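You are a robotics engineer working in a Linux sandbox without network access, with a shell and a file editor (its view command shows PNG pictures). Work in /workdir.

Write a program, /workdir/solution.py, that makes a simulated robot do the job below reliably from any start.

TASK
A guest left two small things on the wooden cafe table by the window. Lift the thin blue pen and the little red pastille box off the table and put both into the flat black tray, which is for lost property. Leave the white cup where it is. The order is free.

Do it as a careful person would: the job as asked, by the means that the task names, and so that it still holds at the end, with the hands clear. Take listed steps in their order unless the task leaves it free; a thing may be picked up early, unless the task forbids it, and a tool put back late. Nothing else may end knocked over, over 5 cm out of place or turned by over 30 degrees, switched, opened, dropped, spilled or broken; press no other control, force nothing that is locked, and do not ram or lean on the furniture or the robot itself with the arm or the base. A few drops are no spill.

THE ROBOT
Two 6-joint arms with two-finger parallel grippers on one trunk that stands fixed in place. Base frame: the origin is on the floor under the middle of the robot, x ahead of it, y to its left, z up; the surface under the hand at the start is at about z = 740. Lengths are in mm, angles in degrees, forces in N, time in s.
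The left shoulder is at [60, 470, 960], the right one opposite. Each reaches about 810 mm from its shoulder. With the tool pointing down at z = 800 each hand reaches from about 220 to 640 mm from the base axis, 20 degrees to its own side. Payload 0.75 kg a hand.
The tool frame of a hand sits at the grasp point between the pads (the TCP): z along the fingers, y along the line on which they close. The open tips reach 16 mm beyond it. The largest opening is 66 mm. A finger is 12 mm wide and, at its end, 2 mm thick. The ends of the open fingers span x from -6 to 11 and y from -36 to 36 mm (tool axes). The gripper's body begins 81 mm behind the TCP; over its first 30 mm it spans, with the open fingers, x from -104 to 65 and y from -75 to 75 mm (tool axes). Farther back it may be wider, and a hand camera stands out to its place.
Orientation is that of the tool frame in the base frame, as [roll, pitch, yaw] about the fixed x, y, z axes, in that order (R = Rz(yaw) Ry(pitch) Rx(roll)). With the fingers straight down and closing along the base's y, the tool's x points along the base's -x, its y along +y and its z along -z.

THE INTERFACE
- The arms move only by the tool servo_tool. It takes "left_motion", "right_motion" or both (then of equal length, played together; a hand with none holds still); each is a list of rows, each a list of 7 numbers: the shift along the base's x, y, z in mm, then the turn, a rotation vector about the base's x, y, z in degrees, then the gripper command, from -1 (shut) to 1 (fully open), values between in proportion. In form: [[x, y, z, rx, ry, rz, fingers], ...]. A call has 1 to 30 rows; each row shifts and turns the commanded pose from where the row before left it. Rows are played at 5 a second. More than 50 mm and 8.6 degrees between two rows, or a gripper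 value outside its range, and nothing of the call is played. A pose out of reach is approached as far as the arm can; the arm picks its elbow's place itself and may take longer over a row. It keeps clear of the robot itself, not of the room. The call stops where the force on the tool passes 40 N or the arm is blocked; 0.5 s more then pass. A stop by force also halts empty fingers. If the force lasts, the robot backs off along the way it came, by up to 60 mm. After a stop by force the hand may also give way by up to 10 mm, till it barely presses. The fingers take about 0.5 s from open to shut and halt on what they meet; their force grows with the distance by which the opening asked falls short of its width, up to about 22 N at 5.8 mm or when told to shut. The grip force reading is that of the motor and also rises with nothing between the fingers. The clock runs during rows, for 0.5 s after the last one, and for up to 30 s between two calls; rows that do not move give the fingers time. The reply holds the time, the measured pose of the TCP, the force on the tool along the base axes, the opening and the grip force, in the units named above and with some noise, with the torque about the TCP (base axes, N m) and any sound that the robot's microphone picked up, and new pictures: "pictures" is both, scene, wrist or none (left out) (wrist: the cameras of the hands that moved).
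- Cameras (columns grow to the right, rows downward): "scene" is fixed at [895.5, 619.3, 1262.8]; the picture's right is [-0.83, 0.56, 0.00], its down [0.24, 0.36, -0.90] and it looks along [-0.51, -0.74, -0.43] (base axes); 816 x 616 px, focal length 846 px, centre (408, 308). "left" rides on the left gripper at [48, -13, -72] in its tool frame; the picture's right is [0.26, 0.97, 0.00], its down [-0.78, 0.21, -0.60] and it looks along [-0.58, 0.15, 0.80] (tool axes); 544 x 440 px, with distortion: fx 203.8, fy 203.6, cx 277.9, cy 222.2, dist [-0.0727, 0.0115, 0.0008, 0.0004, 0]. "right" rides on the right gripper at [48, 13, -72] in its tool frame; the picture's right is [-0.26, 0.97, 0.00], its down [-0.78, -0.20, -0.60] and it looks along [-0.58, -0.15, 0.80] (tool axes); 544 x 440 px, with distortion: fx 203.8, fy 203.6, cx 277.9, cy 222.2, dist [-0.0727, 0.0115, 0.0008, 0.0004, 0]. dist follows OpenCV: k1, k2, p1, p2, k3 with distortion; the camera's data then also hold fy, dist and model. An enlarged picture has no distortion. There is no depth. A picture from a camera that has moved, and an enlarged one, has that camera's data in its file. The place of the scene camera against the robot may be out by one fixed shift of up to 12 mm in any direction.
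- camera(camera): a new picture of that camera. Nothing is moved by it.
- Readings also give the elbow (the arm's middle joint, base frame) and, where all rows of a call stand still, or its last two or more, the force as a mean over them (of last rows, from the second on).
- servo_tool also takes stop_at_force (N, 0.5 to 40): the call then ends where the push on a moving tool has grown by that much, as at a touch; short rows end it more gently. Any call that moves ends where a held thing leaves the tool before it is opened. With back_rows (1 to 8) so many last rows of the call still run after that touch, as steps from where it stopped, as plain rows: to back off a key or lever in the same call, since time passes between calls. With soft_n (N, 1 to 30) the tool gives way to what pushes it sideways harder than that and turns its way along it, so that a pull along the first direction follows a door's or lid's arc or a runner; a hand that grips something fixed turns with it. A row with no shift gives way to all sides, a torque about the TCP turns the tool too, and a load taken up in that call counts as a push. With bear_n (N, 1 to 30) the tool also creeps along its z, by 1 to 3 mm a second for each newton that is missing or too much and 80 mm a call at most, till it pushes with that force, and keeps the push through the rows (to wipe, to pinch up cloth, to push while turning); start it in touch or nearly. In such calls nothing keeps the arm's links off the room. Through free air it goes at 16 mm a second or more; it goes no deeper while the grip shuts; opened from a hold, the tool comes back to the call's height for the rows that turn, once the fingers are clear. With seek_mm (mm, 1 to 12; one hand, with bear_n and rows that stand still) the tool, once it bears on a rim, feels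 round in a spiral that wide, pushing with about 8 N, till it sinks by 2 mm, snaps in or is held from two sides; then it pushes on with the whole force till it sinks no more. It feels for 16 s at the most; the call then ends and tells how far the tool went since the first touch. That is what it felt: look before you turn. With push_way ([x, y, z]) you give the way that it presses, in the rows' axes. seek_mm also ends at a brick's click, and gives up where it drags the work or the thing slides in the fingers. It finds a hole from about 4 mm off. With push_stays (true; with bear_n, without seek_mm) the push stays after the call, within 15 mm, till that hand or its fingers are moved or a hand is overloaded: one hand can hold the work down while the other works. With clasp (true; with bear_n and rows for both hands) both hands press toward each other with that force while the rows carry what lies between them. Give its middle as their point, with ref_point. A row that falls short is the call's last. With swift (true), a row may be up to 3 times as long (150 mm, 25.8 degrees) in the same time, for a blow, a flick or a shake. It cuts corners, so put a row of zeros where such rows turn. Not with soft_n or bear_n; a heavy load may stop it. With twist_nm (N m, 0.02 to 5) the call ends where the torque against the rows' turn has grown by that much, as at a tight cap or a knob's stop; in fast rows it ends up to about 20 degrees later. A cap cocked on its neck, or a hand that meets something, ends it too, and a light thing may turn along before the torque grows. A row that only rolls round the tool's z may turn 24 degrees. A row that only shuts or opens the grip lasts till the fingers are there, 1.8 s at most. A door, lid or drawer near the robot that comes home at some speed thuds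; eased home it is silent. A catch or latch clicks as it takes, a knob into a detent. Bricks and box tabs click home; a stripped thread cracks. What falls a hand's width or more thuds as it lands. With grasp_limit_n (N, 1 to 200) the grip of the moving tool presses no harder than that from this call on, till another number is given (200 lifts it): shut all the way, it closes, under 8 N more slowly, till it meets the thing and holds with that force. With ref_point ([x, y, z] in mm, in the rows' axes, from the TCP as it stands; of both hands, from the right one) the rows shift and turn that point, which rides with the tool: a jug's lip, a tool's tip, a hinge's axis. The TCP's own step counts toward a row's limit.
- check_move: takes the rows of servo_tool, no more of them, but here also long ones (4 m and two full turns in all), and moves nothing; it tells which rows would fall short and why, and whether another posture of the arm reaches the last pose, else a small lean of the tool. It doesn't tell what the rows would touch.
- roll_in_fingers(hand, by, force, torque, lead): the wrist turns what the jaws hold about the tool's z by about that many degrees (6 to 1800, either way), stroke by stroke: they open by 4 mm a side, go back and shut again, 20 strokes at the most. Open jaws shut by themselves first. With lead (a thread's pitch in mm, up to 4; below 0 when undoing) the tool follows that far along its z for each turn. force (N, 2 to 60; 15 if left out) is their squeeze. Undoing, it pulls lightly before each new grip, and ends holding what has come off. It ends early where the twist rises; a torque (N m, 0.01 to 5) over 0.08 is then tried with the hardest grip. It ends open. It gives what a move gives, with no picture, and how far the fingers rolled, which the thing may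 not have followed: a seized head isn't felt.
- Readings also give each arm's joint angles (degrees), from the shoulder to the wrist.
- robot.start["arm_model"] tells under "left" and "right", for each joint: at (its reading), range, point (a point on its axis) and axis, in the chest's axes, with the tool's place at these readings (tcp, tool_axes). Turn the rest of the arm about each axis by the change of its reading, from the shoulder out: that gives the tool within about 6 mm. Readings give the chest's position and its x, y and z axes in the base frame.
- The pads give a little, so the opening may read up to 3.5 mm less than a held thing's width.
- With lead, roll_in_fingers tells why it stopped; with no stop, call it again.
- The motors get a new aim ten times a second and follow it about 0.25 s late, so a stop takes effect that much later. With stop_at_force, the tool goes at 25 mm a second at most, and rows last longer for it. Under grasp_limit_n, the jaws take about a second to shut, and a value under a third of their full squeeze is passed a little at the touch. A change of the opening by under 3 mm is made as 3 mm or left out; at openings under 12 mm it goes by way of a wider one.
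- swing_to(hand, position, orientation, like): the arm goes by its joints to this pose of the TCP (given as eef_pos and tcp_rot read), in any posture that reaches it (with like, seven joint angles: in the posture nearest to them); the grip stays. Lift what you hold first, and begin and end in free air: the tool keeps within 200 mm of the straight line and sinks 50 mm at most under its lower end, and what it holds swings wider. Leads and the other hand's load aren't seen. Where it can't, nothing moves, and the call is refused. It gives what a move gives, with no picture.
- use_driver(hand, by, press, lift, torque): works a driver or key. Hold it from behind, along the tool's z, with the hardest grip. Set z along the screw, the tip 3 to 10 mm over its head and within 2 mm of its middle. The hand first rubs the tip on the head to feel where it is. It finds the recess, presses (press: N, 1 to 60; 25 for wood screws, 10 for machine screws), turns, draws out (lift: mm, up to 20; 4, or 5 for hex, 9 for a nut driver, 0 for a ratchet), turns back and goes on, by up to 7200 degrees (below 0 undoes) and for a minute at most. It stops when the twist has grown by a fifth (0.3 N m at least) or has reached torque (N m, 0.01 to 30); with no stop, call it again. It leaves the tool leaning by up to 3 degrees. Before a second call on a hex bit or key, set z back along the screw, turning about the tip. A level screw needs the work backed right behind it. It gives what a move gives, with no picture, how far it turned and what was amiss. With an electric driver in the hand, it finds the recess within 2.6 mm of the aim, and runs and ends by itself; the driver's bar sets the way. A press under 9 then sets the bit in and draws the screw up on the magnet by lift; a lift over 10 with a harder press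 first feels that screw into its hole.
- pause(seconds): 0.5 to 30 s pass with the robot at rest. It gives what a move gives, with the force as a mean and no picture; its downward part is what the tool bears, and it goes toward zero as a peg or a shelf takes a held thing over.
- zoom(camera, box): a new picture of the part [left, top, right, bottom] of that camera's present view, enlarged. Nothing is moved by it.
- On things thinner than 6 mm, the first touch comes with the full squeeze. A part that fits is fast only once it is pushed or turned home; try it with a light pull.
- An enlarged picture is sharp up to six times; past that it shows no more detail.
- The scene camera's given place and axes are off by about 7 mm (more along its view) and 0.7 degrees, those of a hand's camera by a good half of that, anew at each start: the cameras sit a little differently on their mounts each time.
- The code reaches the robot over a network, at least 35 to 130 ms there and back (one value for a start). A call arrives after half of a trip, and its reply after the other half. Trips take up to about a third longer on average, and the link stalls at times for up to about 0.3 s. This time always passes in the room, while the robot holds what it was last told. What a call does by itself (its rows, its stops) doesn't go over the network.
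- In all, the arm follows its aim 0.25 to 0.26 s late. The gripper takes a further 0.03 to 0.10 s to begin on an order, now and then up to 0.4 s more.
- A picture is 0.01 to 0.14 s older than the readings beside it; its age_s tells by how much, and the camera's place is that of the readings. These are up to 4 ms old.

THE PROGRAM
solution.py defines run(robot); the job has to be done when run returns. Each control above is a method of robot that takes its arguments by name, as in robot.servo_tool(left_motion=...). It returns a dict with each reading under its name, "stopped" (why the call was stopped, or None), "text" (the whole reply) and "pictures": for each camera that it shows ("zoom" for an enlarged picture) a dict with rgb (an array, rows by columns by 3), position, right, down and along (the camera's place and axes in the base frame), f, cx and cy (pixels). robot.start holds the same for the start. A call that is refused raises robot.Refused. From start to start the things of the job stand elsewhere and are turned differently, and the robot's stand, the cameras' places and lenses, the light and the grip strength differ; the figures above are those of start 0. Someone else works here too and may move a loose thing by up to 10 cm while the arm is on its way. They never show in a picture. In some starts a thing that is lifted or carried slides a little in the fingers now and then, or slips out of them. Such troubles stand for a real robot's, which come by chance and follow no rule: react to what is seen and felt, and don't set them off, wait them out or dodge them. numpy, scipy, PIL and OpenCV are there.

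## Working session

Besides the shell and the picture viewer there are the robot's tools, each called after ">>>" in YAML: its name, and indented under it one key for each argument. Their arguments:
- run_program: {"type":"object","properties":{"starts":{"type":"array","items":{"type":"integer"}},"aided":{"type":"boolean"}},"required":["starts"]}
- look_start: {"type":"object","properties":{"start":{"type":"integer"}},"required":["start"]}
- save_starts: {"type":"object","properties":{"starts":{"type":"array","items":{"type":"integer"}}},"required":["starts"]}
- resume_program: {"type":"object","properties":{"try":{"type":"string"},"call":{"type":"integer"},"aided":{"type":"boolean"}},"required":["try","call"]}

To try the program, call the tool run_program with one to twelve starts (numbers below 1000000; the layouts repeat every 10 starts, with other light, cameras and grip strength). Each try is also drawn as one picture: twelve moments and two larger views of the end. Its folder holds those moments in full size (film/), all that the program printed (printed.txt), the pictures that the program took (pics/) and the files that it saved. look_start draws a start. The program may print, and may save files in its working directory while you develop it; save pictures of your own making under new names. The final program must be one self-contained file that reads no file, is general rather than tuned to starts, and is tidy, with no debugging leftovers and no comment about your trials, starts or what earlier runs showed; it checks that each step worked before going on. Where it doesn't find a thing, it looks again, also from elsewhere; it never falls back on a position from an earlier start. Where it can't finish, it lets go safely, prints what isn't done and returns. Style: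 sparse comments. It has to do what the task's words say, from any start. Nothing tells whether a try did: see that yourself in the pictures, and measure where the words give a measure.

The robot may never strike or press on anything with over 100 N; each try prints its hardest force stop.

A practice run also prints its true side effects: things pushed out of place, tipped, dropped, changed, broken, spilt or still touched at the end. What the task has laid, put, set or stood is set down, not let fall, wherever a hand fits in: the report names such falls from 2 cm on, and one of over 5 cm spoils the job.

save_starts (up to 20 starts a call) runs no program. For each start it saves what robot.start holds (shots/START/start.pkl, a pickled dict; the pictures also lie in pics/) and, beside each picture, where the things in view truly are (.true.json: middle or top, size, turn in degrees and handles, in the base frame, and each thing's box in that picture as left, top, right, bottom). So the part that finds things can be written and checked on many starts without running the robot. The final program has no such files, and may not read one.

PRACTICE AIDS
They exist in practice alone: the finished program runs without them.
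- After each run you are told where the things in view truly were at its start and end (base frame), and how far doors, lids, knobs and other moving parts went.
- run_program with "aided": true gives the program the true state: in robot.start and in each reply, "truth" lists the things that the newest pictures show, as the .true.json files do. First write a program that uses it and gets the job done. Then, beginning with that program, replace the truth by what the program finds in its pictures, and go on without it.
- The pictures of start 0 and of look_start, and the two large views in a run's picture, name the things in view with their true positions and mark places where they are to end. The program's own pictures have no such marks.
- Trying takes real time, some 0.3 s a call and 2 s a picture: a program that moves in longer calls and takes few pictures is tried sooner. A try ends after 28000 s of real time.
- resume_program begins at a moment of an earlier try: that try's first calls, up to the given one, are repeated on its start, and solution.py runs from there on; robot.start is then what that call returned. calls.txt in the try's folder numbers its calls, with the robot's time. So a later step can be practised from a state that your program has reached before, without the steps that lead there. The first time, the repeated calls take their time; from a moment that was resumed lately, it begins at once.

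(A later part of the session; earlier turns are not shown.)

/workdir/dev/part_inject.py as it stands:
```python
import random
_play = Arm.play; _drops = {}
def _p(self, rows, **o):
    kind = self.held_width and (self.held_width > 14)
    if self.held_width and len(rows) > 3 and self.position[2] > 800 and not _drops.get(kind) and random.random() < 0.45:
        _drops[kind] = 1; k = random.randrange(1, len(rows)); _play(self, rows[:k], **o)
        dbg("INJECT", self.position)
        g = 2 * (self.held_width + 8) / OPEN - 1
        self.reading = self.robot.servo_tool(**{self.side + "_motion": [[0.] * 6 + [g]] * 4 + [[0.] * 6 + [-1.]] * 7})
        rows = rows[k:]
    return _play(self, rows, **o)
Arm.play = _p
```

View /workdir/dev/m1.png

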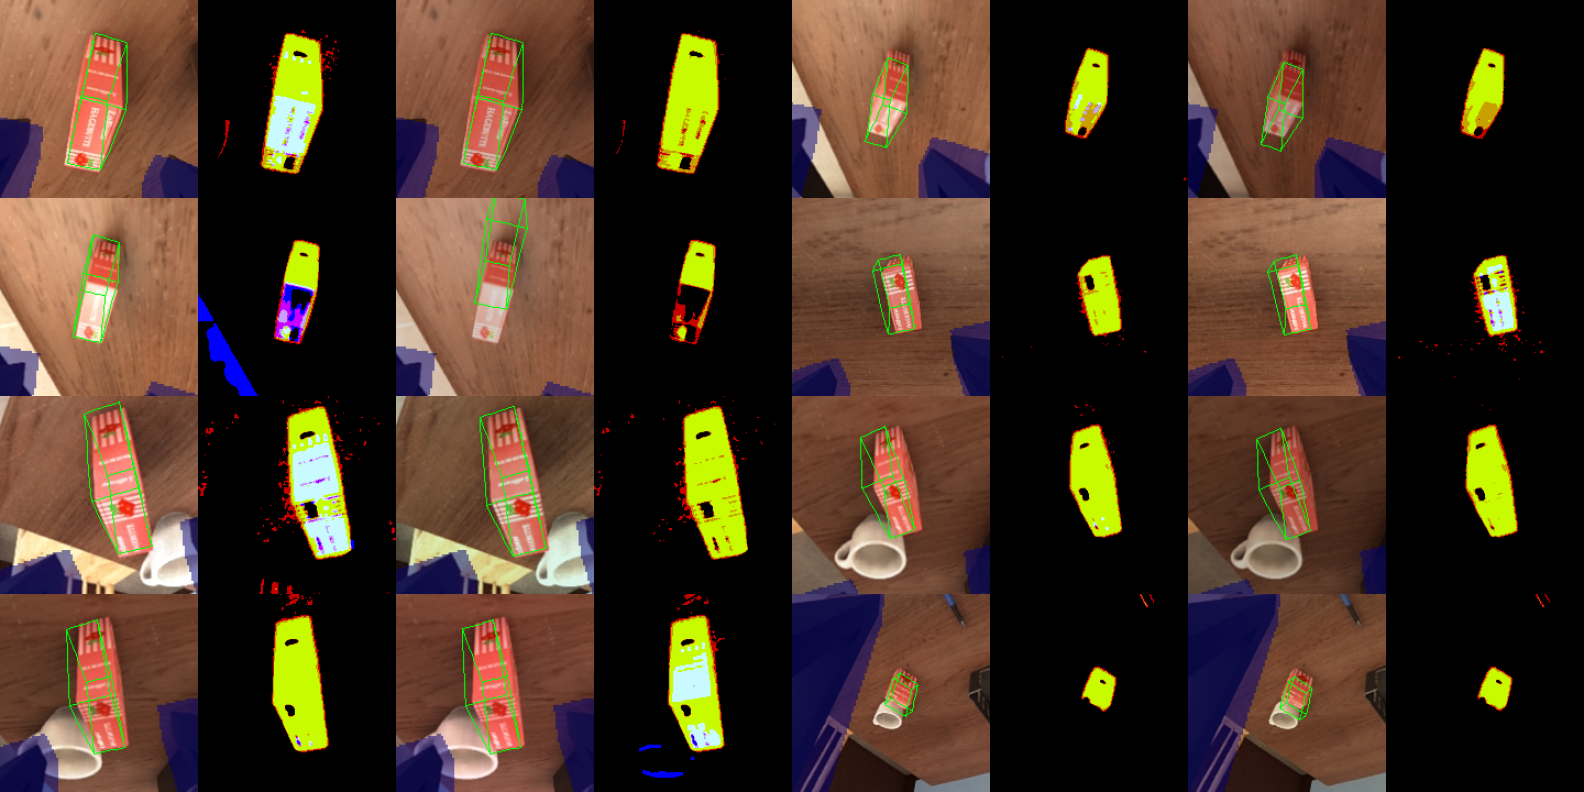

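```bash
cd /workdir/dev; ls; cat mk.sh; wc -l part_*.py; cat part_geom.py part_view.py
```

```text
R.pkl
camerr.py
clean.py
col.pkl
data.py
ev.py
grid.py
kin.py
m1.png
m2.png
mk.sh
mont.py
part_aided.py
part_arm.py
part_find.bak
part_find.py
part_geom.py
part_inject.py
part_job.py
part_plan.py
part_view.py
show.py
sol0.py
sub.py
summ.py
t.py
t2.py
t_box.py
t_col.py
t_cup.py
t_find.py
t_look.py
t_over.py
t_plan.py
t_pts.py
t_stress.py
t_tray.py
tplan.py
cd /workdir/dev; cat part_geom.py part_view.py part_find.py part_arm.py part_plan.py part_job.py > sol0.py
grep -v '#DBG$' sol0.py > clean.py
case "$1" in clean) cp clean.py ../solution.py;; drop) cat sol0.py part_inject.py > ../solution.py;; *) cp sol0.py ../solution.py;; esac
   63 part_aided.py
  182 part_arm.py
  247 part_find.py
  115 part_geom.py
   12 part_inject.py
  318 part_job.py
  173 part_plan.py
  148 part_view.py
 1258 total
"""Puts the blue pen and the red pastille box into the black lost-property tray."""
from contextlib import suppress
from dataclasses import dataclass, replace

import cv2
import numpy as np
from scipy.ndimage import map_coordinates
from scipy.optimize import least_squares
from scipy.spatial import ConvexHull
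from scipy.spatial.transform import Rotation

TABLE = 740.0
TRAY_FLOOR = TABLE + 3.5
PEN_SIZE = (142.0, 11.0, 10.0)
BARREL, BARREL_OFFSET = 84.0, 17.0  # length of the blue part, and how far it lies from the pen's middle
BOX_SIZES = ((48.0, 22.0, 75.0), (75.0, 48.0, 22.0), (75.0, 22.0, 48.0))  # standing, flat, on edge
TRAY_SIZE = (251.0, 341.0, 64.0)
CUP_SIZE = (76.0, 76.0, 56.0)
THINGS = ("pen", "box")
LOOSE = THINGS + ("cup",)
PEN_GRIP, BOX_GRIP = 200.0, 8.0  # force limits; the box is a light carton
TIP = 16.0
OPEN = 66.0
CLEAR_Z = TABLE + 100  # whatever travels sideways stays above this
UP = np.array([0.0, 0.0, 1.0])


# ---------------------------------------------------------------- geometry

def wrap(angle, period=360.0):
    return (angle + period / 2) % period - period / 2


def spin(axis, degrees):
    return Rotation.from_rotvec(np.multiply.outer(np.radians(degrees), np.eye(3)[axis])).as_matrix()


def tool_axes(angles):
    """Angles are (yaw, roll, tilt); all zero is fingers down with the camera facing ahead."""
    yaw, roll, tilt = np.asarray(angles, float).T
    return spin(2, yaw) @ spin(0, roll) @ spin(1, -tilt) @ np.diag([-1.0, 1.0, -1.0])


def tool_angles(axes):
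    yaw, roll, pitch = Rotation.from_matrix(axes @ np.diag([-1.0, 1.0, -1.0])).as_euler("ZXY", degrees=True)
    return np.array([yaw, roll, -pitch])


def grid(*axes):
    return np.stack(np.meshgrid(*axes, indexing="ij"), -1).reshape(-1, len(axes)).astype(float)


def signed_length(gaps):
    return np.linalg.norm(np.maximum(gaps, 0), axis=-1) + np.minimum(gaps.max(-1), 0)


@dataclass
class Block:
    """An upright cuboid with rounded corners, given by the middle of its foot."""
    foot: np.ndarray
    yaw: float
    size: tuple
    radius: float = 0.0

    def world(self, points):
        return np.asarray(points, float) @ spin(2, self.yaw).T + self.foot

    def local(self, points):
        return (points - self.foot) @ spin(2, self.yaw)

    def differs(self, other, shift, turn):
        return self.size != other.size or np.hypot(*(self.foot - other.foot)[:2]) > shift \
            or abs(wrap(self.yaw - other.yaw, 180)) > turn

    def corners(self):
        return self.world(grid((-0.5, 0.5), (-0.5, 0.5), (0, 1)) * self.size)

    def inset(self, points):
        """How far points lie inside the outline, seen from above."""
        return (np.array(self.size[:2]) / 2 - np.abs(self.local(points)[..., :2])).min(-1)

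    def distance(self, points):
        q = self.local(points)
        flat = np.abs(q[..., :2]) - np.array(self.size[:2]) / 2 + self.radius
        gaps = np.stack([signed_length(flat) - self.radius, q[..., 2] - self.size[2]], -1)
        return signed_length(gaps)


ROBOT_SHELF = Block(np.array([30.0, 0.0, TABLE]), 0.0, (305.0, 1200.0, 95.0))


def tray_walls(tray, thickness=16.0):
    a, b, h = tray.size
    return [Block(tray.world([s * (a / 2 - 3), 0, 0]), tray.yaw, (thickness, b, h)) for s in (-1, 1)] + \
           [Block(tray.world([0, s * (b / 2 - 3), 0]), tray.yaw, (a, thickness, h)) for s in (-1, 1)]


def hand_spheres(opening, camera):
    """The hand as spheres (x, y, z, radius) in the tool frame."""
    finger = ((2, 1, 10, 6), (1, 5, -4, 10), (-10, 11, -25, 11), (10, 11, -25, 11),
              (-16, 16, -46, 13), (16, 16, -46, 13), (0, 14, -62, 16))
    spheres = [(x, s * (opening / 2 + y), z, r) for x, y, z, r in finger for s in (-1, 1)]
    spheres += [(x, y, -86, 13) for x in (-9, 9) for y in (-64, -42, -21, 0, 21, 42, 64)]
    spheres += [(*(camera + [7, 0, -10]), 14), (-92, 0, -112, 28), (-55, 0, -118, 25), (-10, 0, -125, 32)]
    return np.array(spheres, float)


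def clearance(positions, axes, spheres, obstacles):
    points = positions[:, None] + spheres[:, :3] @ axes.transpose(0, 2, 1)
    return np.min([(o.distance(points) - spheres[:, 3]).min(1) for o in obstacles], axis=0)


def short_of(value, wanted, scale):
    return (np.maximum(wanted - value, 0) / scale) ** 2


# ---------------------------------------------------------------- pictures

class View:
    """A picture with its camera model and colour measures.

    A pose error is (turn about x, turn about y, lift) of the camera, taken about the pivot.
    """

    def __init__(self, picture, hand=None, known_error=None):
        self.origin = np.array(picture["position"], float)
        self.axes = np.array([picture["right"], picture["down"], picture["along"]], float).T
        self.focal = np.array([picture["f"], picture.get("fy", picture["f"])])
        self.centre = np.array([picture["cx"], picture["cy"]]) - 0.5
        self.lens = np.array(picture.get("dist", np.zeros(5)), float)
        self.pivot = hand.position if hand else self.origin
        self.doubt = np.array([3.0, 3.0, 5.0] if hand else [0.5, 0.5, 8.0])
        if known_error is not None:
            self.origin, self.axes = self.pose(known_error)
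            self.doubt /= 20
        height, width = picture["rgb"].shape[:2]
        self.blind = np.zeros((height, width), bool)
        if hand:
            coarse = grid(np.arange(0, height, 2), np.arange(0, width, 2))[:, ::-1] + 0.5
            hidden = fingers_hide(self.rays(coarse) @ hand.axes, hand.camera, hand.width)
            self.blind = hidden.reshape((height + 1) // 2, -1).repeat(2, 0).repeat(2, 1)[:height, :width]
        self.blind[[0, -1]] = self.blind[:, [0, -1]] = True
        self.measure_colours(*self.balanced(picture["rgb"]))

    def balanced(self, rgb):
        """The colour channels, with the blue one scaled so that the table has the hue of its wood."""
        r, g, b = cv2.split(cv2.GaussianBlur(rgb.astype(np.float32), (0, 0), 0.7))
        pixels = self.project(grid(np.arange(240, 660, 8), np.arange(-260, 300, 8), (TABLE,)))
        (red, seen), (green, _), (blue, _) = (self.sample(channel + 8, pixels) for channel in (r, g, b))
        warm, yellow = np.log(red / green), np.log(green / blue)
        brown = seen & (warm > 0.2) & (warm < 0.7) & (yellow > 0.03) & (red > 70)
        cast = np.median((yellow - 0.75 * warm)[brown]) if brown.sum() > 50 else 0.0
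        return r, g, b * np.float32(np.exp(1.1 * np.clip(cast, -0.25, 0.25)))

    def measure_colours(self, r, g, b):
        warm, yellow = np.log((r + 8) / (g + 8)), np.log((g + 8) / (b + 8))
        wood = (warm > 0.22) & (warm < 0.65) & (yellow > 0.12) & (warm > 0.95 * yellow) & (warm < 2.5 * yellow) \
            & (r > 70) & ~self.blind
        table = wood & (warm > 0.29)
        typical = [np.median(c[table]) for c in (r, g, b)] if table.sum() > 1500 else [135.0, 92.0, 68.0]
        warmth = np.log((typical[0] + 8) / (typical[1] + 8))
        ratio = np.clip((typical[0] - typical[1]) / (typical[1] - typical[2]), 1.3, 2.6)
        light = np.log((r + 10) / (typical[0] + 10))
        self.wood = wood
        self.red = np.minimum((r - g) - ratio * np.maximum(g - b, 0), r - 55) * (135 / typical[0]) ** 0.5
        glare = (r > 244) & (g - b < 45) & (cv2.GaussianBlur(r - g, (0, 0), 2) > 20)  # overexposed red
        self.glare = cv2.morphologyEx(glare.astype(np.uint8), cv2.MORPH_OPEN, np.ones((3, 3), np.uint8))
        self.blue = np.log((b + 20) / (r + 20))
        self.black = -np.clip(light, -1.2, 0.2) - 2 * np.clip(warm - warmth, -0.3, 0.0)
        self.furniture = wood | (self.black > 0.35) | (span_of(table) & (warm > 0.1) & (yellow > 0.05) & (warm > 0.7 * yellow))
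        self.white = np.log((g + 10) / (typical[1] + 10)) * (warm < 0.6 * warmth) * (np.abs(yellow - 0.1) < 0.17)

    def distort(self, xy):
        k1, k2, p1, p2, k3 = self.lens
        x, y = xy[..., 0], xy[..., 1]
        r2 = np.minimum(x * x + y * y, 6.0)
        gain = 1 + r2 * (k1 + r2 * (k2 + r2 * k3))
        return np.stack([x * gain + 2 * p1 * x * y + p2 * (r2 + 2 * x * x),
                         y * gain + p1 * (r2 + 2 * y * y) + 2 * p2 * x * y], -1)

    def pose(self, error):
        turn = Rotation.from_rotvec([error[0], error[1], 0], degrees=True).as_matrix()
        return self.pivot + turn @ (self.origin - self.pivot) + UP * error[2], turn @ self.axes

    def flatten(self, points, error=(0, 0, 0)):
        """Points on the plane one unit before the lens, free of distortion."""
        origin, axes = self.pose(error)
        q = (points - origin) @ axes
        return q[..., :2] / np.maximum(q[..., 2:], 0.15 * np.linalg.norm(q, axis=-1, keepdims=True))

    def project(self, points, error=(0, 0, 0)):
        return self.distort(self.flatten(points, error)) * self.focal + self.centre

    def undistort(self, pixels):
        seen = (pixels - self.centre) / self.focal
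        xy = seen.copy()
        for _ in range(12):
            xy += 0.8 * (seen - self.distort(xy))
        return xy

    def rays(self, pixels, error=(0, 0, 0)):
        xy = self.undistort(pixels)
        return np.concatenate([xy, np.ones_like(xy[..., :1])], -1) @ self.pose(error)[1].T

    def on_plane(self, pixels, height):
        rays = self.rays(pixels)
        return self.origin + rays * ((height - self.origin[2]) / np.minimum(rays[..., 2:], -1e-3))

    def sample(self, image, pixels):
        """Values at the pixels, and whether each of them is in plain view."""
        values = map_coordinates(image.astype(np.float32, copy=False), [pixels[..., 1], pixels[..., 0]], order=1, mode="nearest")
        column = np.clip(np.rint(pixels[..., 0]), 0, image.shape[1] - 1).astype(int)
        row = np.clip(np.rint(pixels[..., 1]), 0, image.shape[0] - 1).astype(int)
        return values, ~self.blind[row, column]

    def blobs(self, measure, weak, strong, gap):
        mask = ((measure > weak) & ~self.blind).astype(np.uint8)
        count, labels = cv2.connectedComponents(cv2.dilate(mask, np.ones((gap, gap), np.uint8)))
        labels *= mask
        cores = np.bincount(labels[measure > strong], minlength=count)
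        for label in np.flatnonzero(cores[1:] >= 6) + 1:
            yield np.argwhere(labels == label)[:, ::-1].astype(float)

    def at_edge(self, pixels):
        return ~self.sample(self.blind, pixels[..., None, :] + grid((-3, 0, 3), (-3, 0, 3)))[1].all(-1)

    def on_furniture(self, pixels):
        """The share of a blob's surroundings that looks like the table top or the tray."""
        mask = np.zeros(self.blind.shape, np.uint8)
        cv2.fillConvexPoly(mask, cv2.convexHull(pixels.astype(np.int32)), 1)
        ring = (cv2.dilate(mask, np.ones((17, 17), np.uint8)) > cv2.dilate(mask, np.ones((7, 7), np.uint8))) & ~self.blind
        return self.furniture[ring].mean() if ring.any() else 0.0


def span_of(mask):
    """The convex hull of a mask's solid parts; it takes in the pale sheen on the table."""
    solid = cv2.findNonZero(cv2.erode(mask.astype(np.uint8), np.ones((11, 11), np.uint8)))
    hull = np.zeros(mask.shape, np.uint8)
    if solid is not None:
        cv2.fillConvexPoly(hull, cv2.convexHull(solid), 1)
    return cv2.dilate(hull, np.ones((21, 21), np.uint8)) > 0


def ray_hits(origin, rays, normals, limits):
    """Which rays pass through the convex body normals . p <= limits."""
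    speed, gap = rays @ normals.T, limits - normals @ origin
    time = gap / np.where(np.abs(speed) < 1e-9, 1e-9, speed)
    return np.where(speed < 0, time, 0).max(-1) < np.where(speed >= 0, time, np.inf).min(-1)


def fingers_hide(rays, camera, opening, margin=3.5):
    hidden = rays[..., 2] < 0.12 * np.linalg.norm(rays, axis=-1)
    half = opening / 2
    for s in (-1, 1):
        normals = np.array([(0, -s, 0), (0, s, 0.48), (0, s, 0), (0, 0, 1), (1, 0, 0.38), (-1, 0, 0.42), (1, 0, 0), (-1, 0, 0)])
        limits = np.array([-half, half + 10, half + 28, TIP, 14, 11, 29, 29]) + margin
        hidden |= ray_hits(camera, rays, normals.astype(float), limits)
    return hidden


def within_work_area(point):
    return 150 < point[0] < 1000 and abs(point[1]) < 560
```

```bash
cd /workdir/dev; cat part_find.py
```

```text
# ---------------------------------------------------------------- finding things

@dataclass
class Sighting:
    thing: Block
    doubt: float  # rough error of its place, in mm
    whole: bool = True
    on_wood: float = 0.5  # how much of the ground round it is table top rather than tray


@dataclass
class TrayFit:
    tray: Block
    share: float  # roughly, how much of the outline is borne out
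    error: np.ndarray  # the camera's pose error


def sighting(view, thing, whole=True):
    offset = thing.foot - view.origin
    doubt = np.linalg.norm(thing.foot - view.pivot) * np.radians(view.doubt[0] + 0.5) * np.linalg.norm(offset) / abs(offset[2])
    ring = view.project(thing.world(grid(np.linspace(-0.5, 0.5, 9) * thing.size[0], np.array([-1, 1]) * (thing.size[1] / 2 + 14), (0,))))
    (wood, seen), (black, _) = view.sample(view.wood, ring), view.sample(view.black > 0.5, ring)
    wood, black = (wood * (1 - black))[seen].sum(), black[seen].sum()
    return Sighting(thing, (2 + doubt) * (1 if whole else 1.6), whole, (wood + 1) / (wood + black + 2))


def plausible(view, pixels, middle, expected):
    near = expected and np.hypot(*(middle - expected.foot)[:2]) < 60
    return within_work_area(middle) and (near or view.on_furniture(pixels) > 0.5)


def find_pen(view, expected):
    """Finds the blue barrel; the dark grip at one of its ends tells which way the pen points."""
    best, best_misfit = None, 1.0
    level = TABLE + PEN_SIZE[2] / 2
    for pixels in view.blobs(view.blue, 0.04, 0.2, 9):
        if len(pixels) > 9000:
            continue
        points = view.on_plane(pixels, level)
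        middle = points.mean(0)
        if not plausible(view, pixels, middle, expected):
            continue
        way = np.linalg.svd(points - middle, full_matrices=False)[2][0]
        along, across = (points - middle) @ way, (points - middle) @ np.cross(UP, way)
        ends = np.percentile(along, [0.3, 99.7])
        cut = [view.at_edge(pixels[np.abs(along - end) < 3]).any() for end in ends]
        length = ends[1] - ends[0]
        misfit = max(np.log(length / BARREL) if any(cut) else abs(np.log(length / BARREL)), 0) / 0.45
        if length < 30 or across.std() > 7 or misfit + 0.5 * any(cut) > best_misfit:
            continue
        if cut[0] != cut[1]:
            ends = np.array([ends[1] - BARREL, ends[1]] if cut[0] else [ends[0], ends[0] + BARREL])
        shift = 0.0
        for end, s in zip(ends, (-1, 1)):
            line = middle + np.outer(end + s * np.arange(5, 26, 2), way)
            shades, seen = view.sample(view.black, view.project(line + np.outer((0, -13, 13), np.cross(UP, way))[:, None]))
            if seen[0].sum() > 3 and seen[1:].sum() > 3:
                shade, ground = shades[0][seen[0]].mean(), shades[1:][seen[1:]].mean()
                shift += s * 5 * max(0.55 - ground, 0) * (shade - ground - 0.45)
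        shift = np.clip(shift, -1, 1) * BARREL_OFFSET
        foot = np.r_[(middle + way * (ends.mean() + shift))[:2], TABLE]
        pen = Block(foot, np.degrees(np.arctan2(way[1], way[0])), PEN_SIZE)
        best, best_misfit = sighting(view, pen, not any(cut)), misfit + 0.5 * any(cut)
    return best


def fit_box(view, pixels, expected):
    """Fits the box's outline to a blob, in each of the ways that it can rest.

    Seen end on, standing and lying on edge look much alike, so the expected way is favoured.
    """
    turns = np.radians(np.arange(0, 360, 10))
    ways = np.c_[np.cos(turns), np.sin(turns)]
    hull = cv2.convexHull(pixels.astype(np.float32))[:, 0].astype(float)
    extents = view.undistort(hull) @ ways.T
    cut = view.at_edge(hull[extents.argmax(0)])
    noise = (0.8 + 0.008 * np.ptp(pixels, axis=0).max()) / view.focal[0]

    def residuals(x, size):
        corners = Block(np.r_[x[:2], TABLE], x[2], size).corners()
        miss = ((view.flatten(corners, x[3:]) @ ways.T).max(0) - extents.max(0)) / noise
        excess = np.sqrt(4 * np.log1p(np.maximum(miss, 0) ** 2 / 4))
        return np.r_[0.6 * np.where(miss > 0, excess * np.where(cut, 0.05, 1), miss), x[3:] / view.doubt]

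    fits = []
    for size in BOX_SIZES:
        place = view.on_plane(hull.mean(0), TABLE + size[2] / 2)[:2]
        seeds = sorted((np.r_[place, yaw, 0, 0, 0] for yaw in range(0, 180, 15)), key=lambda x: (residuals(x, size) ** 2).sum())
        fits += [(least_squares(residuals, x, args=(size,), x_scale=[3, 3, 5, 1, 1, 3], max_nfev=25), size) for x in seeds[:3]]
    likely, bias = (expected.size, 7.0) if expected else (BOX_SIZES[0], 2.5)
    fit, size = min(fits, key=lambda f: f[0].cost + bias * (f[1] != likely))
    return Block(np.r_[fit.x[:2], TABLE], fit.x[2], size), fit.cost, cut.mean()


def find_box(view, expected):
    best, best_misfit = None, 45.0
    plain = list(view.blobs(view.red, 20, 38, 5))
    glaring = [p for p in view.blobs(np.maximum(view.red, 25 * view.glare), 20, 38, 5) if len(p) not in map(len, plain)]
    for pixels, handicap in [(p, 3) for p in plain] + [(p, 0) for p in glaring]:
        middle = view.on_plane(pixels.mean(0), TABLE + 35)
        if len(pixels) < 30 or not plausible(view, pixels, middle, expected):
            continue
        spread = np.ptp(view.undistort(pixels[::max(1, len(pixels) // 300)]), axis=0).max() * ((middle - view.origin) @ view.axes[:, 2])
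        if not 22 < spread < 190:
            continue
        box, misfit, cut = fit_box(view, pixels, expected)
        if misfit + 10 * cut + handicap < best_misfit and within_work_area(box.foot):
            best_misfit = misfit + 10 * cut + handicap
            best = sighting(view, box, cut < 0.1 and misfit < 14)
            best.info = (misfit, cut) #DBG
    return best


def find_cup(view):
    """The place where a disc of the cup's size is whitest against its surroundings."""
    middles = grid(np.arange(200, 900, 6), np.arange(-480, 480, 6), (TABLE + 32,))
    white = cv2.blur((view.white > 0.15).astype(np.float32), (3, 3))
    value, seen = view.sample(white, view.project(middles))
    middles = middles[seen & (value > 0.3)]
    if not len(middles):
        return None
    sight = middles - view.origin
    first = np.cross(sight, UP + 1e-3)
    second = np.cross(sight, first)
    turns = np.radians(np.arange(0, 360, 20))
    circle = sum(f(turns)[None, :, None] * (v / np.linalg.norm(v, axis=1, keepdims=True))[:, None]
                 for f, v in ((np.cos, first), (np.sin, second)))
    inner, inner_seen = view.sample(white, view.project(middles[:, None] + np.concatenate([12 * circle, 24 * circle], 1)))
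    outer, outer_seen = view.sample(white, view.project(middles[:, None] + np.concatenate([42 * circle, 54 * circle], 1)))
    wood, _ = view.sample(view.wood, view.project(middles[:, None] + 60 * circle))
    score = (inner * inner_seen).mean(1) - (outer * outer_seen + 0.3 * ~outer_seen).mean(1) + np.minimum(wood.mean(1) - 0.4, 0)
    best = np.argmax(score)
    view.cup = (score[best], middles[best]) #DBG
    return sighting(view, Block(np.r_[middles[best, :2], TABLE], 0.0, CUP_SIZE, CUP_SIZE[0] / 2)) if score[best] > 0.82 else None


def tray_model():
    """The tray's slabs as (low, high) corners, and points along its edges with their directions."""
    a, b, h = TRAY_SIZE[0] / 2, TRAY_SIZE[1] / 2, TRAY_SIZE[2]
    stub, lip = a - 25, 7.0
    slabs = [((-a, -b, 0), (a, b, lip)), ((-a, b - 3, 0), (a, b, h)), ((-a, -b, 0), (3 - a, b, h)), ((a - 3, -b, 0), (a, b, h)),
             ((-a, -b, 0), (-stub, 3 - b, h)), ((stub, -b, 0), (a, 3 - b, h))]
    edges = [((-a, b, z), (a, b, z)) for z in (0, h)] + [((-a, -b, 0), (a, -b, 0)), ((-stub, -b, lip), (stub, -b, lip))]
    for s in (-1, 1):
        edges += [((s * a, -b, z), (s * a, b, z)) for z in (0, h)]
        edges += [((s * x, y, 0), (s * x, y, h)) for x, y in ((a - 1, b - 1), (a - 1, 1 - b), (stub, -b))]
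    points, ways = [], []
    for first, last in np.array(edges, float):
        length = np.linalg.norm(last - first)
        share = np.arange(12, length - 11, 9) / length
        points += list(first + np.outer(share, last - first))
        ways += [(last - first) / length] * len(share)
    return np.array(slabs, float), np.array(points), np.array(ways)


def tray_covers(tray, origin, rays, slabs):
    normals = np.vstack([np.eye(3), -np.eye(3)])
    origin, rays = tray.local(origin), rays @ spin(2, tray.yaw)
    return np.any([ray_hits(origin, rays, normals, np.r_[high, -low]) for low, high in slabs], axis=0)


def guess_trays(view, count):
    """Places where the tray's surface would look black and the table round it would not."""
    a, b, h = np.array(TRAY_SIZE) * [0.5, 0.5, 1]
    rim = np.vstack([grid((-1, 1), np.linspace(-0.9, 0.9, 7)), grid(np.linspace(-0.8, 0.8, 5), (-1, 1))])
    inside = np.vstack([np.c_[rim * [a - 12, b - 12], np.full(len(rim), 5)], np.c_[rim * [a - 8, b - 8], np.full(len(rim), h - 12)][:14],
                        grid((-60, 0, 60), (-90, 0, 90), (5,))])
    outside = np.c_[rim * [a + 22, b + 22], np.zeros(len(rim))]
    black = cv2.blur(0.5 * (np.clip((view.black - 0.12) / 0.25, 0, 1) + np.clip((view.black - 0.45) / 0.5, 0, 1)), (5, 5))
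    feet = grid(np.arange(340, 861, 16), np.arange(-340, 421, 16), (TABLE,))
    guesses = []
    for yaw in range(0, 180, 10):
        turn = spin(2, yaw)
        eyes = (view.origin - feet) @ turn
        away = np.sign(outside[:, :2]) * (np.abs(rim) == 1)
        rise = np.maximum(away @ (-eyes[:, :2] + 0).T + np.abs(outside[:, :2] * away).sum(1, keepdims=True), 0).T / eyes[:, 2:]
        ring = outside + (rise * h * 1.1)[..., None] * np.c_[away, np.zeros(len(rim))]
        dark, dark_seen = view.sample(black, view.project(feet[:, None] + inside @ turn.T))
        light, light_seen = view.sample(black, view.project(feet[:, None] + ring @ turn.T))
        score = ((dark - 0.5) * dark_seen).sum(1) / np.maximum(dark_seen.sum(1), 0.7 * len(inside)) \
            + ((0.5 - light) * light_seen).sum(1) / np.maximum(light_seen.sum(1), 0.7 * len(outside))
        guesses += [(score[k], Block(feet[k], float(yaw), TRAY_SIZE)) for k in np.argsort(-score)[:3]]
    chosen = []
    for _, tray in sorted(guesses, key=lambda g: -g[0]):
        if all(np.linalg.norm(tray.foot - c.foot) > 35 or abs(wrap(tray.yaw - c.yaw, 180)) > 15 for c in chosen):
            chosen.append(tray)
    return chosen[:count]


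def fit_tray(view, tray, trust=200.0):
    """Draws the tray's outline to the nearest steps from black to lighter, by about trust mm at most."""
    slabs, points, ways = tray_model()
    x = np.r_[tray.foot[:2], tray.yaw, 0, 0, 0]
    seed = x.copy()
    doubt = np.r_[trust, trust, trust / 4, view.doubt]
    slot = 2 * int(min(6.5 * view.focal[0] / np.linalg.norm(tray.foot - view.origin), 12)) + 1
    black = cv2.morphologyEx(view.black, cv2.MORPH_CLOSE, cv2.getStructuringElement(cv2.MORPH_ELLIPSE, (slot, slot)))
    for search in (30, 22, 15, 10, 6, 4):
        tray = Block(np.r_[x[:2], TABLE], x[2], TRAY_SIZE)
        origin = view.pose(x[3:])[0]
        pixels = view.project(tray.world(points), x[3:])
        tangents = view.project(tray.world(points + ways), x[3:]) - pixels
        normals = tangents[:, ::-1] * [1, -1] / (np.linalg.norm(tangents, axis=1, keepdims=True) + 1e-9)
        scale = view.focal[0] / np.linalg.norm(tray.world(points) - origin, axis=1)
        sides = [tray_covers(tray, origin, view.rays(pixels + (s * np.maximum(3 * scale, 1.5))[:, None] * normals, x[3:]), slabs)
                 for s in (-1, 1)]
        normals *= np.where(sides[0], 1, -1)[:, None]
        steps = np.linspace(-1, 1, 41)
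        offsets = np.outer(np.maximum(search * scale, 3), steps)
        probes = pixels[:, None] + offsets[..., None] * normals[:, None]
        half = (np.maximum(1.5 * scale, 1.3) * (1 + search / 20))[:, None, None] * normals[:, None]
        (inner, inner_seen), (outer, outer_seen) = (view.sample(black, probes + s * half) for s in (-1, 1))
        usable = (sides[0] != sides[1]) & inner_seen[:, 20] & outer_seen[:, 20]
        contrast = (inner - outer) * inner_seen * outer_seen * (inner > 0.5)
        pick = (contrast * (1 - 0.5 * steps**2)).argmax(1)
        strength = contrast[np.arange(len(pick)), pick]
        found = usable & (strength > 0.2)
        if found.sum() < 15:
            return TrayFit(tray, 0.0, x[3:])
        goals = probes[np.arange(len(pick)), pick][found]
        noise = np.maximum(search * scale[found] / 5, 1.0)
        weight = 0.5 * np.minimum(strength[found] / 0.6, 1)

        def residuals(x):
            moved = view.project(Block(np.r_[x[:2], TABLE], x[2], TRAY_SIZE).world(points[found]), x[3:])
            miss = ((moved - goals) * normals[found]).sum(1) / noise
            return np.r_[weight * np.sign(miss) * np.sqrt(2 * np.log1p(miss**2 / 2)), (x - seed) / doubt]

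        fit = least_squares(residuals, x, max_nfev=8)
        x = fit.x
    beyond, seen = view.sample(view.black, pixels + 12 * scale[:, None] * normals)
    stray = usable & seen & (beyond > 1.0) & (points[:, 2] > 25)  # lower down there is shadow
    share = ((np.abs(fit.fun[:-6] / weight) < 1.3).sum() - 2 * stray.sum()) / (0.6 * usable.sum() + 55)
    return TrayFit(Block(np.r_[x[:2], TABLE], x[2], TRAY_SIZE), share - 0.01 * (fit.fun[-3:] ** 2).sum(), x[3:])


def find_tray(view):
    seeds = [replace(tray, yaw=tray.yaw + flip) for tray in guess_trays(view, 8) for flip in (0, 180)]
    return max((fit_tray(view, seed) for seed in seeds), key=lambda fit: fit.share)


def find(name, view, expected=None):
    if name == "cup":
        return find_cup(view)
    return find_pen(view, expected) if name == "pen" else find_box(view, expected)
```

```bash
cd /workdir/dev; cat part_arm.py part_plan.py
```

```text
# ---------------------------------------------------------------- arms

class Trouble(Exception):
    pass


class Dropped(Exception):
    pass


class Arm:
    def __init__(self, robot, side):
        self.robot, self.side = robot, side
        self.reading = robot.start
        self.opening = OPEN
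        self.held_width = None
        model = robot.start["arm_model"][side]
        points = np.array(model["point"] + [model["tcp"]])[[1, 3, 5, 7]]
        self.shoulder = points[0] + robot.start["chest position"]
        self.upper, self.fore, self.hand = np.linalg.norm(np.diff(points, axis=0), axis=1)
        self.reach = self.upper + self.fore - 22
        self.camera = (robot.start["pictures"][side]["position"] - self.position) @ self.axes

    @property
    def position(self):
        return np.array(self.reading[self.side + "_eef_pos"])

    @property
    def axes(self):
        return Rotation.from_euler("xyz", self.reading[self.side + "_tcp_rot"], degrees=True).as_matrix()

    @property
    def angles(self):
        return tool_angles(self.axes)

    @property
    def width(self):
        return self.reading[self.side + "_gripper_width"]

    def bearing(self, points):
        offset = points - self.shoulder
        return np.degrees(np.arctan2(offset[..., 1], offset[..., 0]))

    def strain(self, positions, axes):
        """Cost of tool poses: 0 when comfortable, rising toward the joints' limits, inf beyond them."""
        along = axes[..., 2]
        wrist = positions - self.hand * along - self.shoulder
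        span = np.linalg.norm(wrist, axis=-1)
        rise = np.arcsin(wrist[..., 2] / span)
        upper, fore = self.upper, self.fore
        lift = np.degrees(rise + np.arccos(np.clip((upper**2 + span**2 - fore**2) / (2 * upper * span), -1, 1)))
        dip = rise - np.arccos(np.clip((fore**2 + span**2 - upper**2) / (2 * fore * span), -1, 1))
        heading = np.arctan2(wrist[..., 1], wrist[..., 0])
        forearm = np.stack([np.cos(dip) * np.cos(heading), np.cos(dip) * np.sin(heading), np.sin(dip)], -1)
        hinge = np.stack([-np.sin(heading), np.cos(heading), 0 * heading], -1)
        bent = np.cross(forearm, along)
        sine = np.linalg.norm(bent, axis=-1) + 1e-9
        bend = np.degrees(np.arctan2(sine, (forearm * along).sum(-1)))
        twist = np.degrees(np.arccos(np.clip((bent * hinge).sum(-1) / sine, -1, 1)))
        roll = np.degrees(np.arccos(np.clip((bent * axes[..., 1]).sum(-1) / sine, -1, 1)))
        margins = np.stack([(self.reach - span) / 24, (lift - 10.5) / 5, (bend - 15) / 20, (120 - bend) / 10,
                            (80 - twist) / 40, (160 - roll) / 60, (span - 200) / 50])
        return np.where(margins.min(0) > 0, short_of(margins, 1, 1).sum(0), np.inf)

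    def play(self, rows, **options):
        """Tells whether all rows ran."""
        rows = [[float(v) for v in row] + [2 * self.opening / OPEN - 1] for row in rows]
        for first in range(0, len(rows), 30):
            self.reading = self.robot.servo_tool(**{self.side + "_motion": rows[first:first + 30]}, **options)
            if self.reading["stopped"]: dbg("STOP", self.position, self.width, self.reading["stopped"][:110]) #DBG
            if self.held_width and self.width < self.held_width - 5:
                self.held_width = None
                raise Dropped
            if self.reading["stopped"]:
                return False
        return True

    def grip(self, width, force):
        """Shuts the fingers and tells whether they hold something of this width."""
        self.opening = 0.0
        self.play([np.zeros(6)] * 5, grasp_limit_n=force)
        if abs(self.width + 1.5 - width) < 4.5:
            self.held_width = self.width
        return self.held_width is not None

    def release(self, opening):
        self.opening, self.held_width = opening, None
        self.play([np.zeros(6)] * 5)

    def glide(self, position, angles, pace=30.0):
        """One smooth move; the wrist goes along a straight line, so it stays within reach."""
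        start, goal = self.angles, np.array(angles, float)
        wrists = np.array([self.position - self.hand * self.axes[:, 2], position - self.hand * tool_axes(goal)[:, 2]])
        for pose, bearing in zip((start, goal), self.bearing(wrists)):
            pose[0] = bearing + wrap(pose[0] - bearing)

        def path(share):
            axes = tool_axes(start + share[:, None] * (goal - start))
            wrist = wrists[0] + share[:, None] * (wrists[1] - wrists[0])
            return axes, wrist, wrist + self.hand * axes[:, :, 2]

        share = np.linspace(0, 1, 101)
        _, wrist, points = path(share)
        stretch = np.linalg.norm(wrist - self.shoulder, axis=1) / (self.upper + self.fore)
        elbow = 2 * np.degrees(np.arccos(np.minimum(stretch, 1)))
        effort = np.maximum(np.linalg.norm(np.diff(points, axis=0), axis=1) / pace, np.abs(np.diff(elbow)) / (pace / 6))
        effort = np.r_[0, np.cumsum(np.maximum(effort, np.abs(goal - start).sum() / 750 + 1e-6))]
        clock = np.linspace(0, 1, int(np.ceil(1.5 * max(effort[-1], 1))) + 1)
        axes, _, points = path(np.interp(clock * clock * (3 - 2 * clock) * effort[-1], effort, share))
        turns = Rotation.from_matrix(axes[1:] @ axes[:-1].transpose(0, 2, 1)).as_rotvec(degrees=True)
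        return self.play(np.hstack([np.diff(points, axis=0), turns]))

    def move(self, position, angles, tolerance=(6.0, 10.0), pace=30.0):
        """Moves and makes up for the soft joints' lag; tolerance is (sideways, vertical).

        Joint friction alone can trip the force stop at long reach, so a stopped move goes on more slowly.
        """
        level, stops = min(self.position[2], position[2]), 0
        for _ in range(6):
            if not self.glide(position, angles, pace / 2**stops):
                stops += 1
                if stops > 2:
                    break
                self.rise(level)
                continue
            miss = self.position - position
            if np.hypot(*miss[:2]) < tolerance[0] and abs(miss[2]) < tolerance[1]:
                return
        if np.linalg.norm(self.position - position) > 20:
            raise Trouble("the hand did not get there")

    def rise(self, height):
        """Goes straight up in stages to at least this height, drawing in only where the arm is too short."""
        place, angles, pace = self.position[:2], self.angles, 15.0
        for stage in (28, 45) + (120,) * 6:
            if self.position[2] > height - 4:
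                return
            goal = np.r_[place, min(height + 8, self.position[2] + stage)]
            wrist = goal - self.hand * self.axes[:, 2] - self.shoulder
            room = np.sqrt(max(self.reach**2 - wrist[2] ** 2, 0))
            goal[:2] -= wrist[:2] * max(0.0, 1 - room / np.hypot(*wrist[:2]))
            if not self.glide(goal, angles, pace):
                pace = max(pace / 2, 4.0)
        if self.position[2] < height - 20:
            raise Trouble("the hand could not rise")

    def travel(self, position, angles):
        self.rise(CLEAR_Z + TIP + 15)
        self.move(position, angles, (12.0, 15.0))

    def touch_down(self, position, below):
        """Sinks in ever shorter steps till the hand halts on something. Tells whether it did.

        Friction can hold the arm at first, so a halt high up counts only once it has moved freely or lags far.
        """
        aim = self.position[2] - 25
        if not self.glide(np.r_[position[:2], aim], self.angles, 12.0):
            return True
        heights, steps, free = [self.position[2]], [], False
        while heights[-1] > position[2] - below and len(steps) < 40:
            steps.append(np.clip((heights[-1] - position[2] - 12) / 3, 3, 8))
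            drift = np.clip(0.5 * (position - self.position)[:2], -steps[-1] / 4, steps[-1] / 4)
            if not self.play([[*drift, -steps[-1], 0, 0, 0]]):
                return True
            heights.append(self.position[2])
            dbg("      step", round(steps[-1], 1), round(heights[-2] - heights[-1], 1), round(heights[-1] - position[2], 1), self.reading[self.side + "_wrist_force"]) #DBG
            aim -= steps[-1]
            free |= heights[-2] - heights[-1] > 0.85 * steps[-1]
            halted = len(steps) > 1 and heights[-3] - heights[-1] < 0.22 * sum(steps[-2:])
            if halted and (free or heights[-1] < position[2] + 14 or heights[-1] > aim + 55):
                return True
        return False

    def ease_off(self, lift):
        """Takes back the push on the ground; with lift, till the hand just leaves it."""
        level = self.position[2]
        for _ in range(12):
            if self.position[2] > level + 0.7 or (not lift and self.reading[self.side + "_wrist_force"][2] < 0):
                return
            self.play([[0, 0, 3, 0, 0, 0]])


# ---------------------------------------------------------------- planning

@dataclass
class Grasp:
    arm: Arm
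    yaw: float
    tilt: float
    cost: float

    def pose(self, thing):
        angles = np.array([self.yaw + wrap(thing.yaw - self.yaw, 180), 0, self.tilt])
        return thing.foot + grip_offset(thing, angles)[0], angles


@dataclass
class Spot:
    thing: Block
    angles: np.ndarray
    cost: float = 0.0

    @property
    def position(self):
        return self.thing.foot + grip_offset(self.thing, self.angles)[0]


def is_pen(thing):
    return thing.size == PEN_SIZE


def is_low(thing):
    return thing.size[2] < 30


def openings(thing):
    """The openings for taking hold and for letting go."""
    return (40.0, 18.0) if is_pen(thing) else (min(OPEN, thing.size[1] + 36), min(OPEN, thing.size[1] + 26))


def grip_offset(thing, angles):
    """From the middle of the thing's foot to the TCP that holds it, for level or rolled hands."""
    angles = np.atleast_2d(angles)
    depth = 3.5 + 5 * np.abs(np.sin(np.radians(angles[:, 2]))) if is_pen(thing) else 0.0
    tips = max(thing.size[2] - 40, 3.0) if not is_pen(thing) else depth
    reach = TIP - 3.5 if is_pen(thing) else TIP
    return np.multiply.outer(tips * np.ones(len(angles)), UP) - tool_axes(angles) @ [2.0, 0, reach]


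def travel_height(thing, angles):
    """TCP height at which both the hand and what it holds pass over everything."""
    return CLEAR_Z + grip_offset(thing, angles)[0, 2] + 0.5 * np.abs(angles[1:]).max() + (0 if is_pen(thing) else 15)


def crowding(room, wanted, scale, tight):
    """Cost of having less room than wanted. Obstacles are drawn oversize, so a slight overlap is a last resort."""
    return np.where(room > tight - 19, short_of(room, wanted, scale) + short_of(room, tight, 5), np.inf)


def pose_cost(arm, thing, feet, angles, opening, obstacles):
    """Cost of the hand coming straight down to hold the thing at these places."""
    axes = tool_axes(angles)
    positions = feet + grip_offset(thing, angles)
    cost = arm.strain(positions, axes) + 0.5 * arm.strain(positions + 70 * UP, axes)
    keep = np.flatnonzero(np.isfinite(cost))
    for first in range(0, len(keep), 4000):
        part = keep[first:first + 4000]
        cost[part] += crowding(clearance(positions[part], axes[part], hand_spheres(opening, arm.camera), obstacles), 32, 13, 4)
    return cost


def plan_grasps(arms, thing, obstacles, tried):
    """All feasible grasps, the best first; those like the ones already tried in vain are put back."""
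    options = grid((thing.yaw, thing.yaw + 180), (-20, -10, 0, 10, 20, 25, 30, 35, 40))
    grasps = []
    for arm in arms:
        costs = pose_cost(arm, thing, thing.foot, np.insert(options, 1, 0, axis=1), openings(thing)[0], obstacles)
        for (yaw, tilt), cost in zip(options, costs):
            cost += (tilt / (25 if is_pen(thing) else 35)) ** 2 + 0.3 * (tilt < 0)
            cost += 2 * sum(t.arm is arm and abs(t.tilt - tilt) <= 5 and abs(wrap(t.yaw - yaw)) < 45 for t in tried)
            if np.isfinite(cost):
                grasps.append(Grasp(arm, yaw, tilt, cost))
    return sorted(grasps, key=lambda g: g.cost)


def plan_spot(arm, thing, tilt, feet, obstacles, extra=None):
    """The best of these places, with the hand's turn, to set the held thing down."""
    rolls = (-24, -16, -8, 0, 8, 16, 24) if is_pen(thing) else (0,)
    turns = grid(np.arange(-120, 121, 15), rolls, (tilt,))
    turns[:, 0] += arm.bearing(feet.mean(0))
    feet, angles = np.repeat(feet, len(turns), 0), np.tile(turns, (len(feet), 1))
    body = np.array([(s * (thing.size[0] - thing.size[1]) / 2, 0, 5, 0.65 * thing.size[1]) for s in (-1, -0.5, 0, 0.5, 1)])
    cost = crowding(clearance(feet, spin(2, angles[:, 0]), body, obstacles), 45, 17, 14)
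    keep = np.isfinite(cost)
    if not keep.any():
        return None
    feet, angles = feet[keep], angles[keep]
    cost = cost[keep] + pose_cost(arm, thing, feet, angles, openings(thing)[1], obstacles)
    cost += (angles[:, 1] / 25) ** 2 + 0.1 * ((angles[:, 0] - arm.bearing(feet)) / 90) ** 2
    if extra:
        cost += extra(feet, angles)
    best = np.argmin(cost)
    if not np.isfinite(cost[best]):
        return None
    return Spot(Block(feet[best], angles[best, 0], thing.size), angles[best], cost[best])


def tray_places(tray, step):
    a, b = (step * np.arange(-n, n + 1) for n in (np.array(tray.size[:2]) / 2 - 24) // step)
    return tray.world(grid(a, b, (TRAY_FLOOR - tray.foot[2],)))


def table_places(view, things, tray):
    """Places that show as bare table top, or lie among things that stand on it."""
    places = grid(np.arange(250, 700, 20), np.arange(-350, 400, 20), (TABLE,))
    footing = np.vstack([tray.world(grid((-70, 70), (-110, 110), (0,)))] + [thing.foot for thing in things])
    sides = ConvexHull(footing[:, :2]).equations
    among = (places[:, :2] @ sides[:, :2].T + sides[:, 2]).max(1) < -10
    patches = view.project(places[:, None] + grid((-60, 0, 60), (-60, 0, 60), (0,)))
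    wood, seen = view.sample(cv2.blur(view.wood.astype(np.float32), (7, 7)), patches)
    return places[among | ((wood > 0.5) & seen).all(1)]


def plan_direct(grasps, thing, tray, obstacles):
    """The best grasp from which the same hand also reaches into the tray."""
    best, spots = None, {}
    for grasp in grasps:
        if best and grasp.cost > best.cost:
            break
        key = grasp.arm, grasp.tilt
        if key not in spots:
            spots[key] = plan_spot(grasp.arm, thing, grasp.tilt, tray_places(tray, 16), obstacles)
        if spots[key] and (not best or grasp.cost + spots[key].cost < best.cost):
            best = replace(grasp, cost=grasp.cost + spots[key].cost)
    return best


def plan_relay(grasps, arms, thing, tray, places, obstacles):
    """A grasp and a place on the table from which a second grasp gets the thing into the tray."""
    onward = [(plan_spot(arm, thing, tilt, tray_places(tray, 16), obstacles), arm, tilt)
              for arm in arms for tilt in (0, 10, 20, 30, 40)]
    onward = [(spot.cost + (tilt / 30) ** 2, arm, tilt) for spot, arm, tilt in onward if spot]
    if not onward or not len(places):
        return None, None
    last_leg, taker, tilt = min(onward, key=lambda o: o[0])
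    obstacles = obstacles + [tray]

    def second_grasp(feet, angles):
        bearing = taker.bearing(feet)
        turned = np.c_[bearing + wrap(angles[:, 0] - bearing, 180), 0 * bearing, 0 * bearing + tilt]
        cost = pose_cost(taker, thing, feet, turned, openings(thing)[0], obstacles)
        return cost + ((turned[:, 0] - bearing) / 60) ** 2 + np.linalg.norm(feet - thing.foot, axis=1) / 1000

    best, best_spot = None, None
    for grasp in grasps:
        if best and grasp.cost + last_leg > best.cost - 1:
            break
        spot = plan_spot(grasp.arm, thing, grasp.tilt, places, obstacles, second_grasp)
        if spot and (not best or grasp.cost + spot.cost + last_leg < best.cost):
            best, best_spot = replace(grasp, cost=grasp.cost + spot.cost + last_leg), spot
    return best, best_spot


def plan_view(arm, target, distance, turn=0.0):
    """A pose that has the target a little above the fingertips in the hand's picture."""
    options = grid(np.arange(-75, 76, 15), (0,), np.arange(0, 56, 5))
    cost = ((options[:, 0] - turn) / 60) ** 2 + (options[:, 2] / 40) ** 2
    options[:, 0] += arm.bearing(target)
    axes = tool_axes(options)
    positions = target - axes @ [48 - 0.2 * (distance + 72), 0, distance]
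    cost += arm.strain(positions, axes) + np.where((positions[:, 2] > CLEAR_Z + 50) & (positions[:, 0] > 250), 0, np.inf)
    best = np.argmin(cost)
    return positions[best], options[best], cost[best]
```

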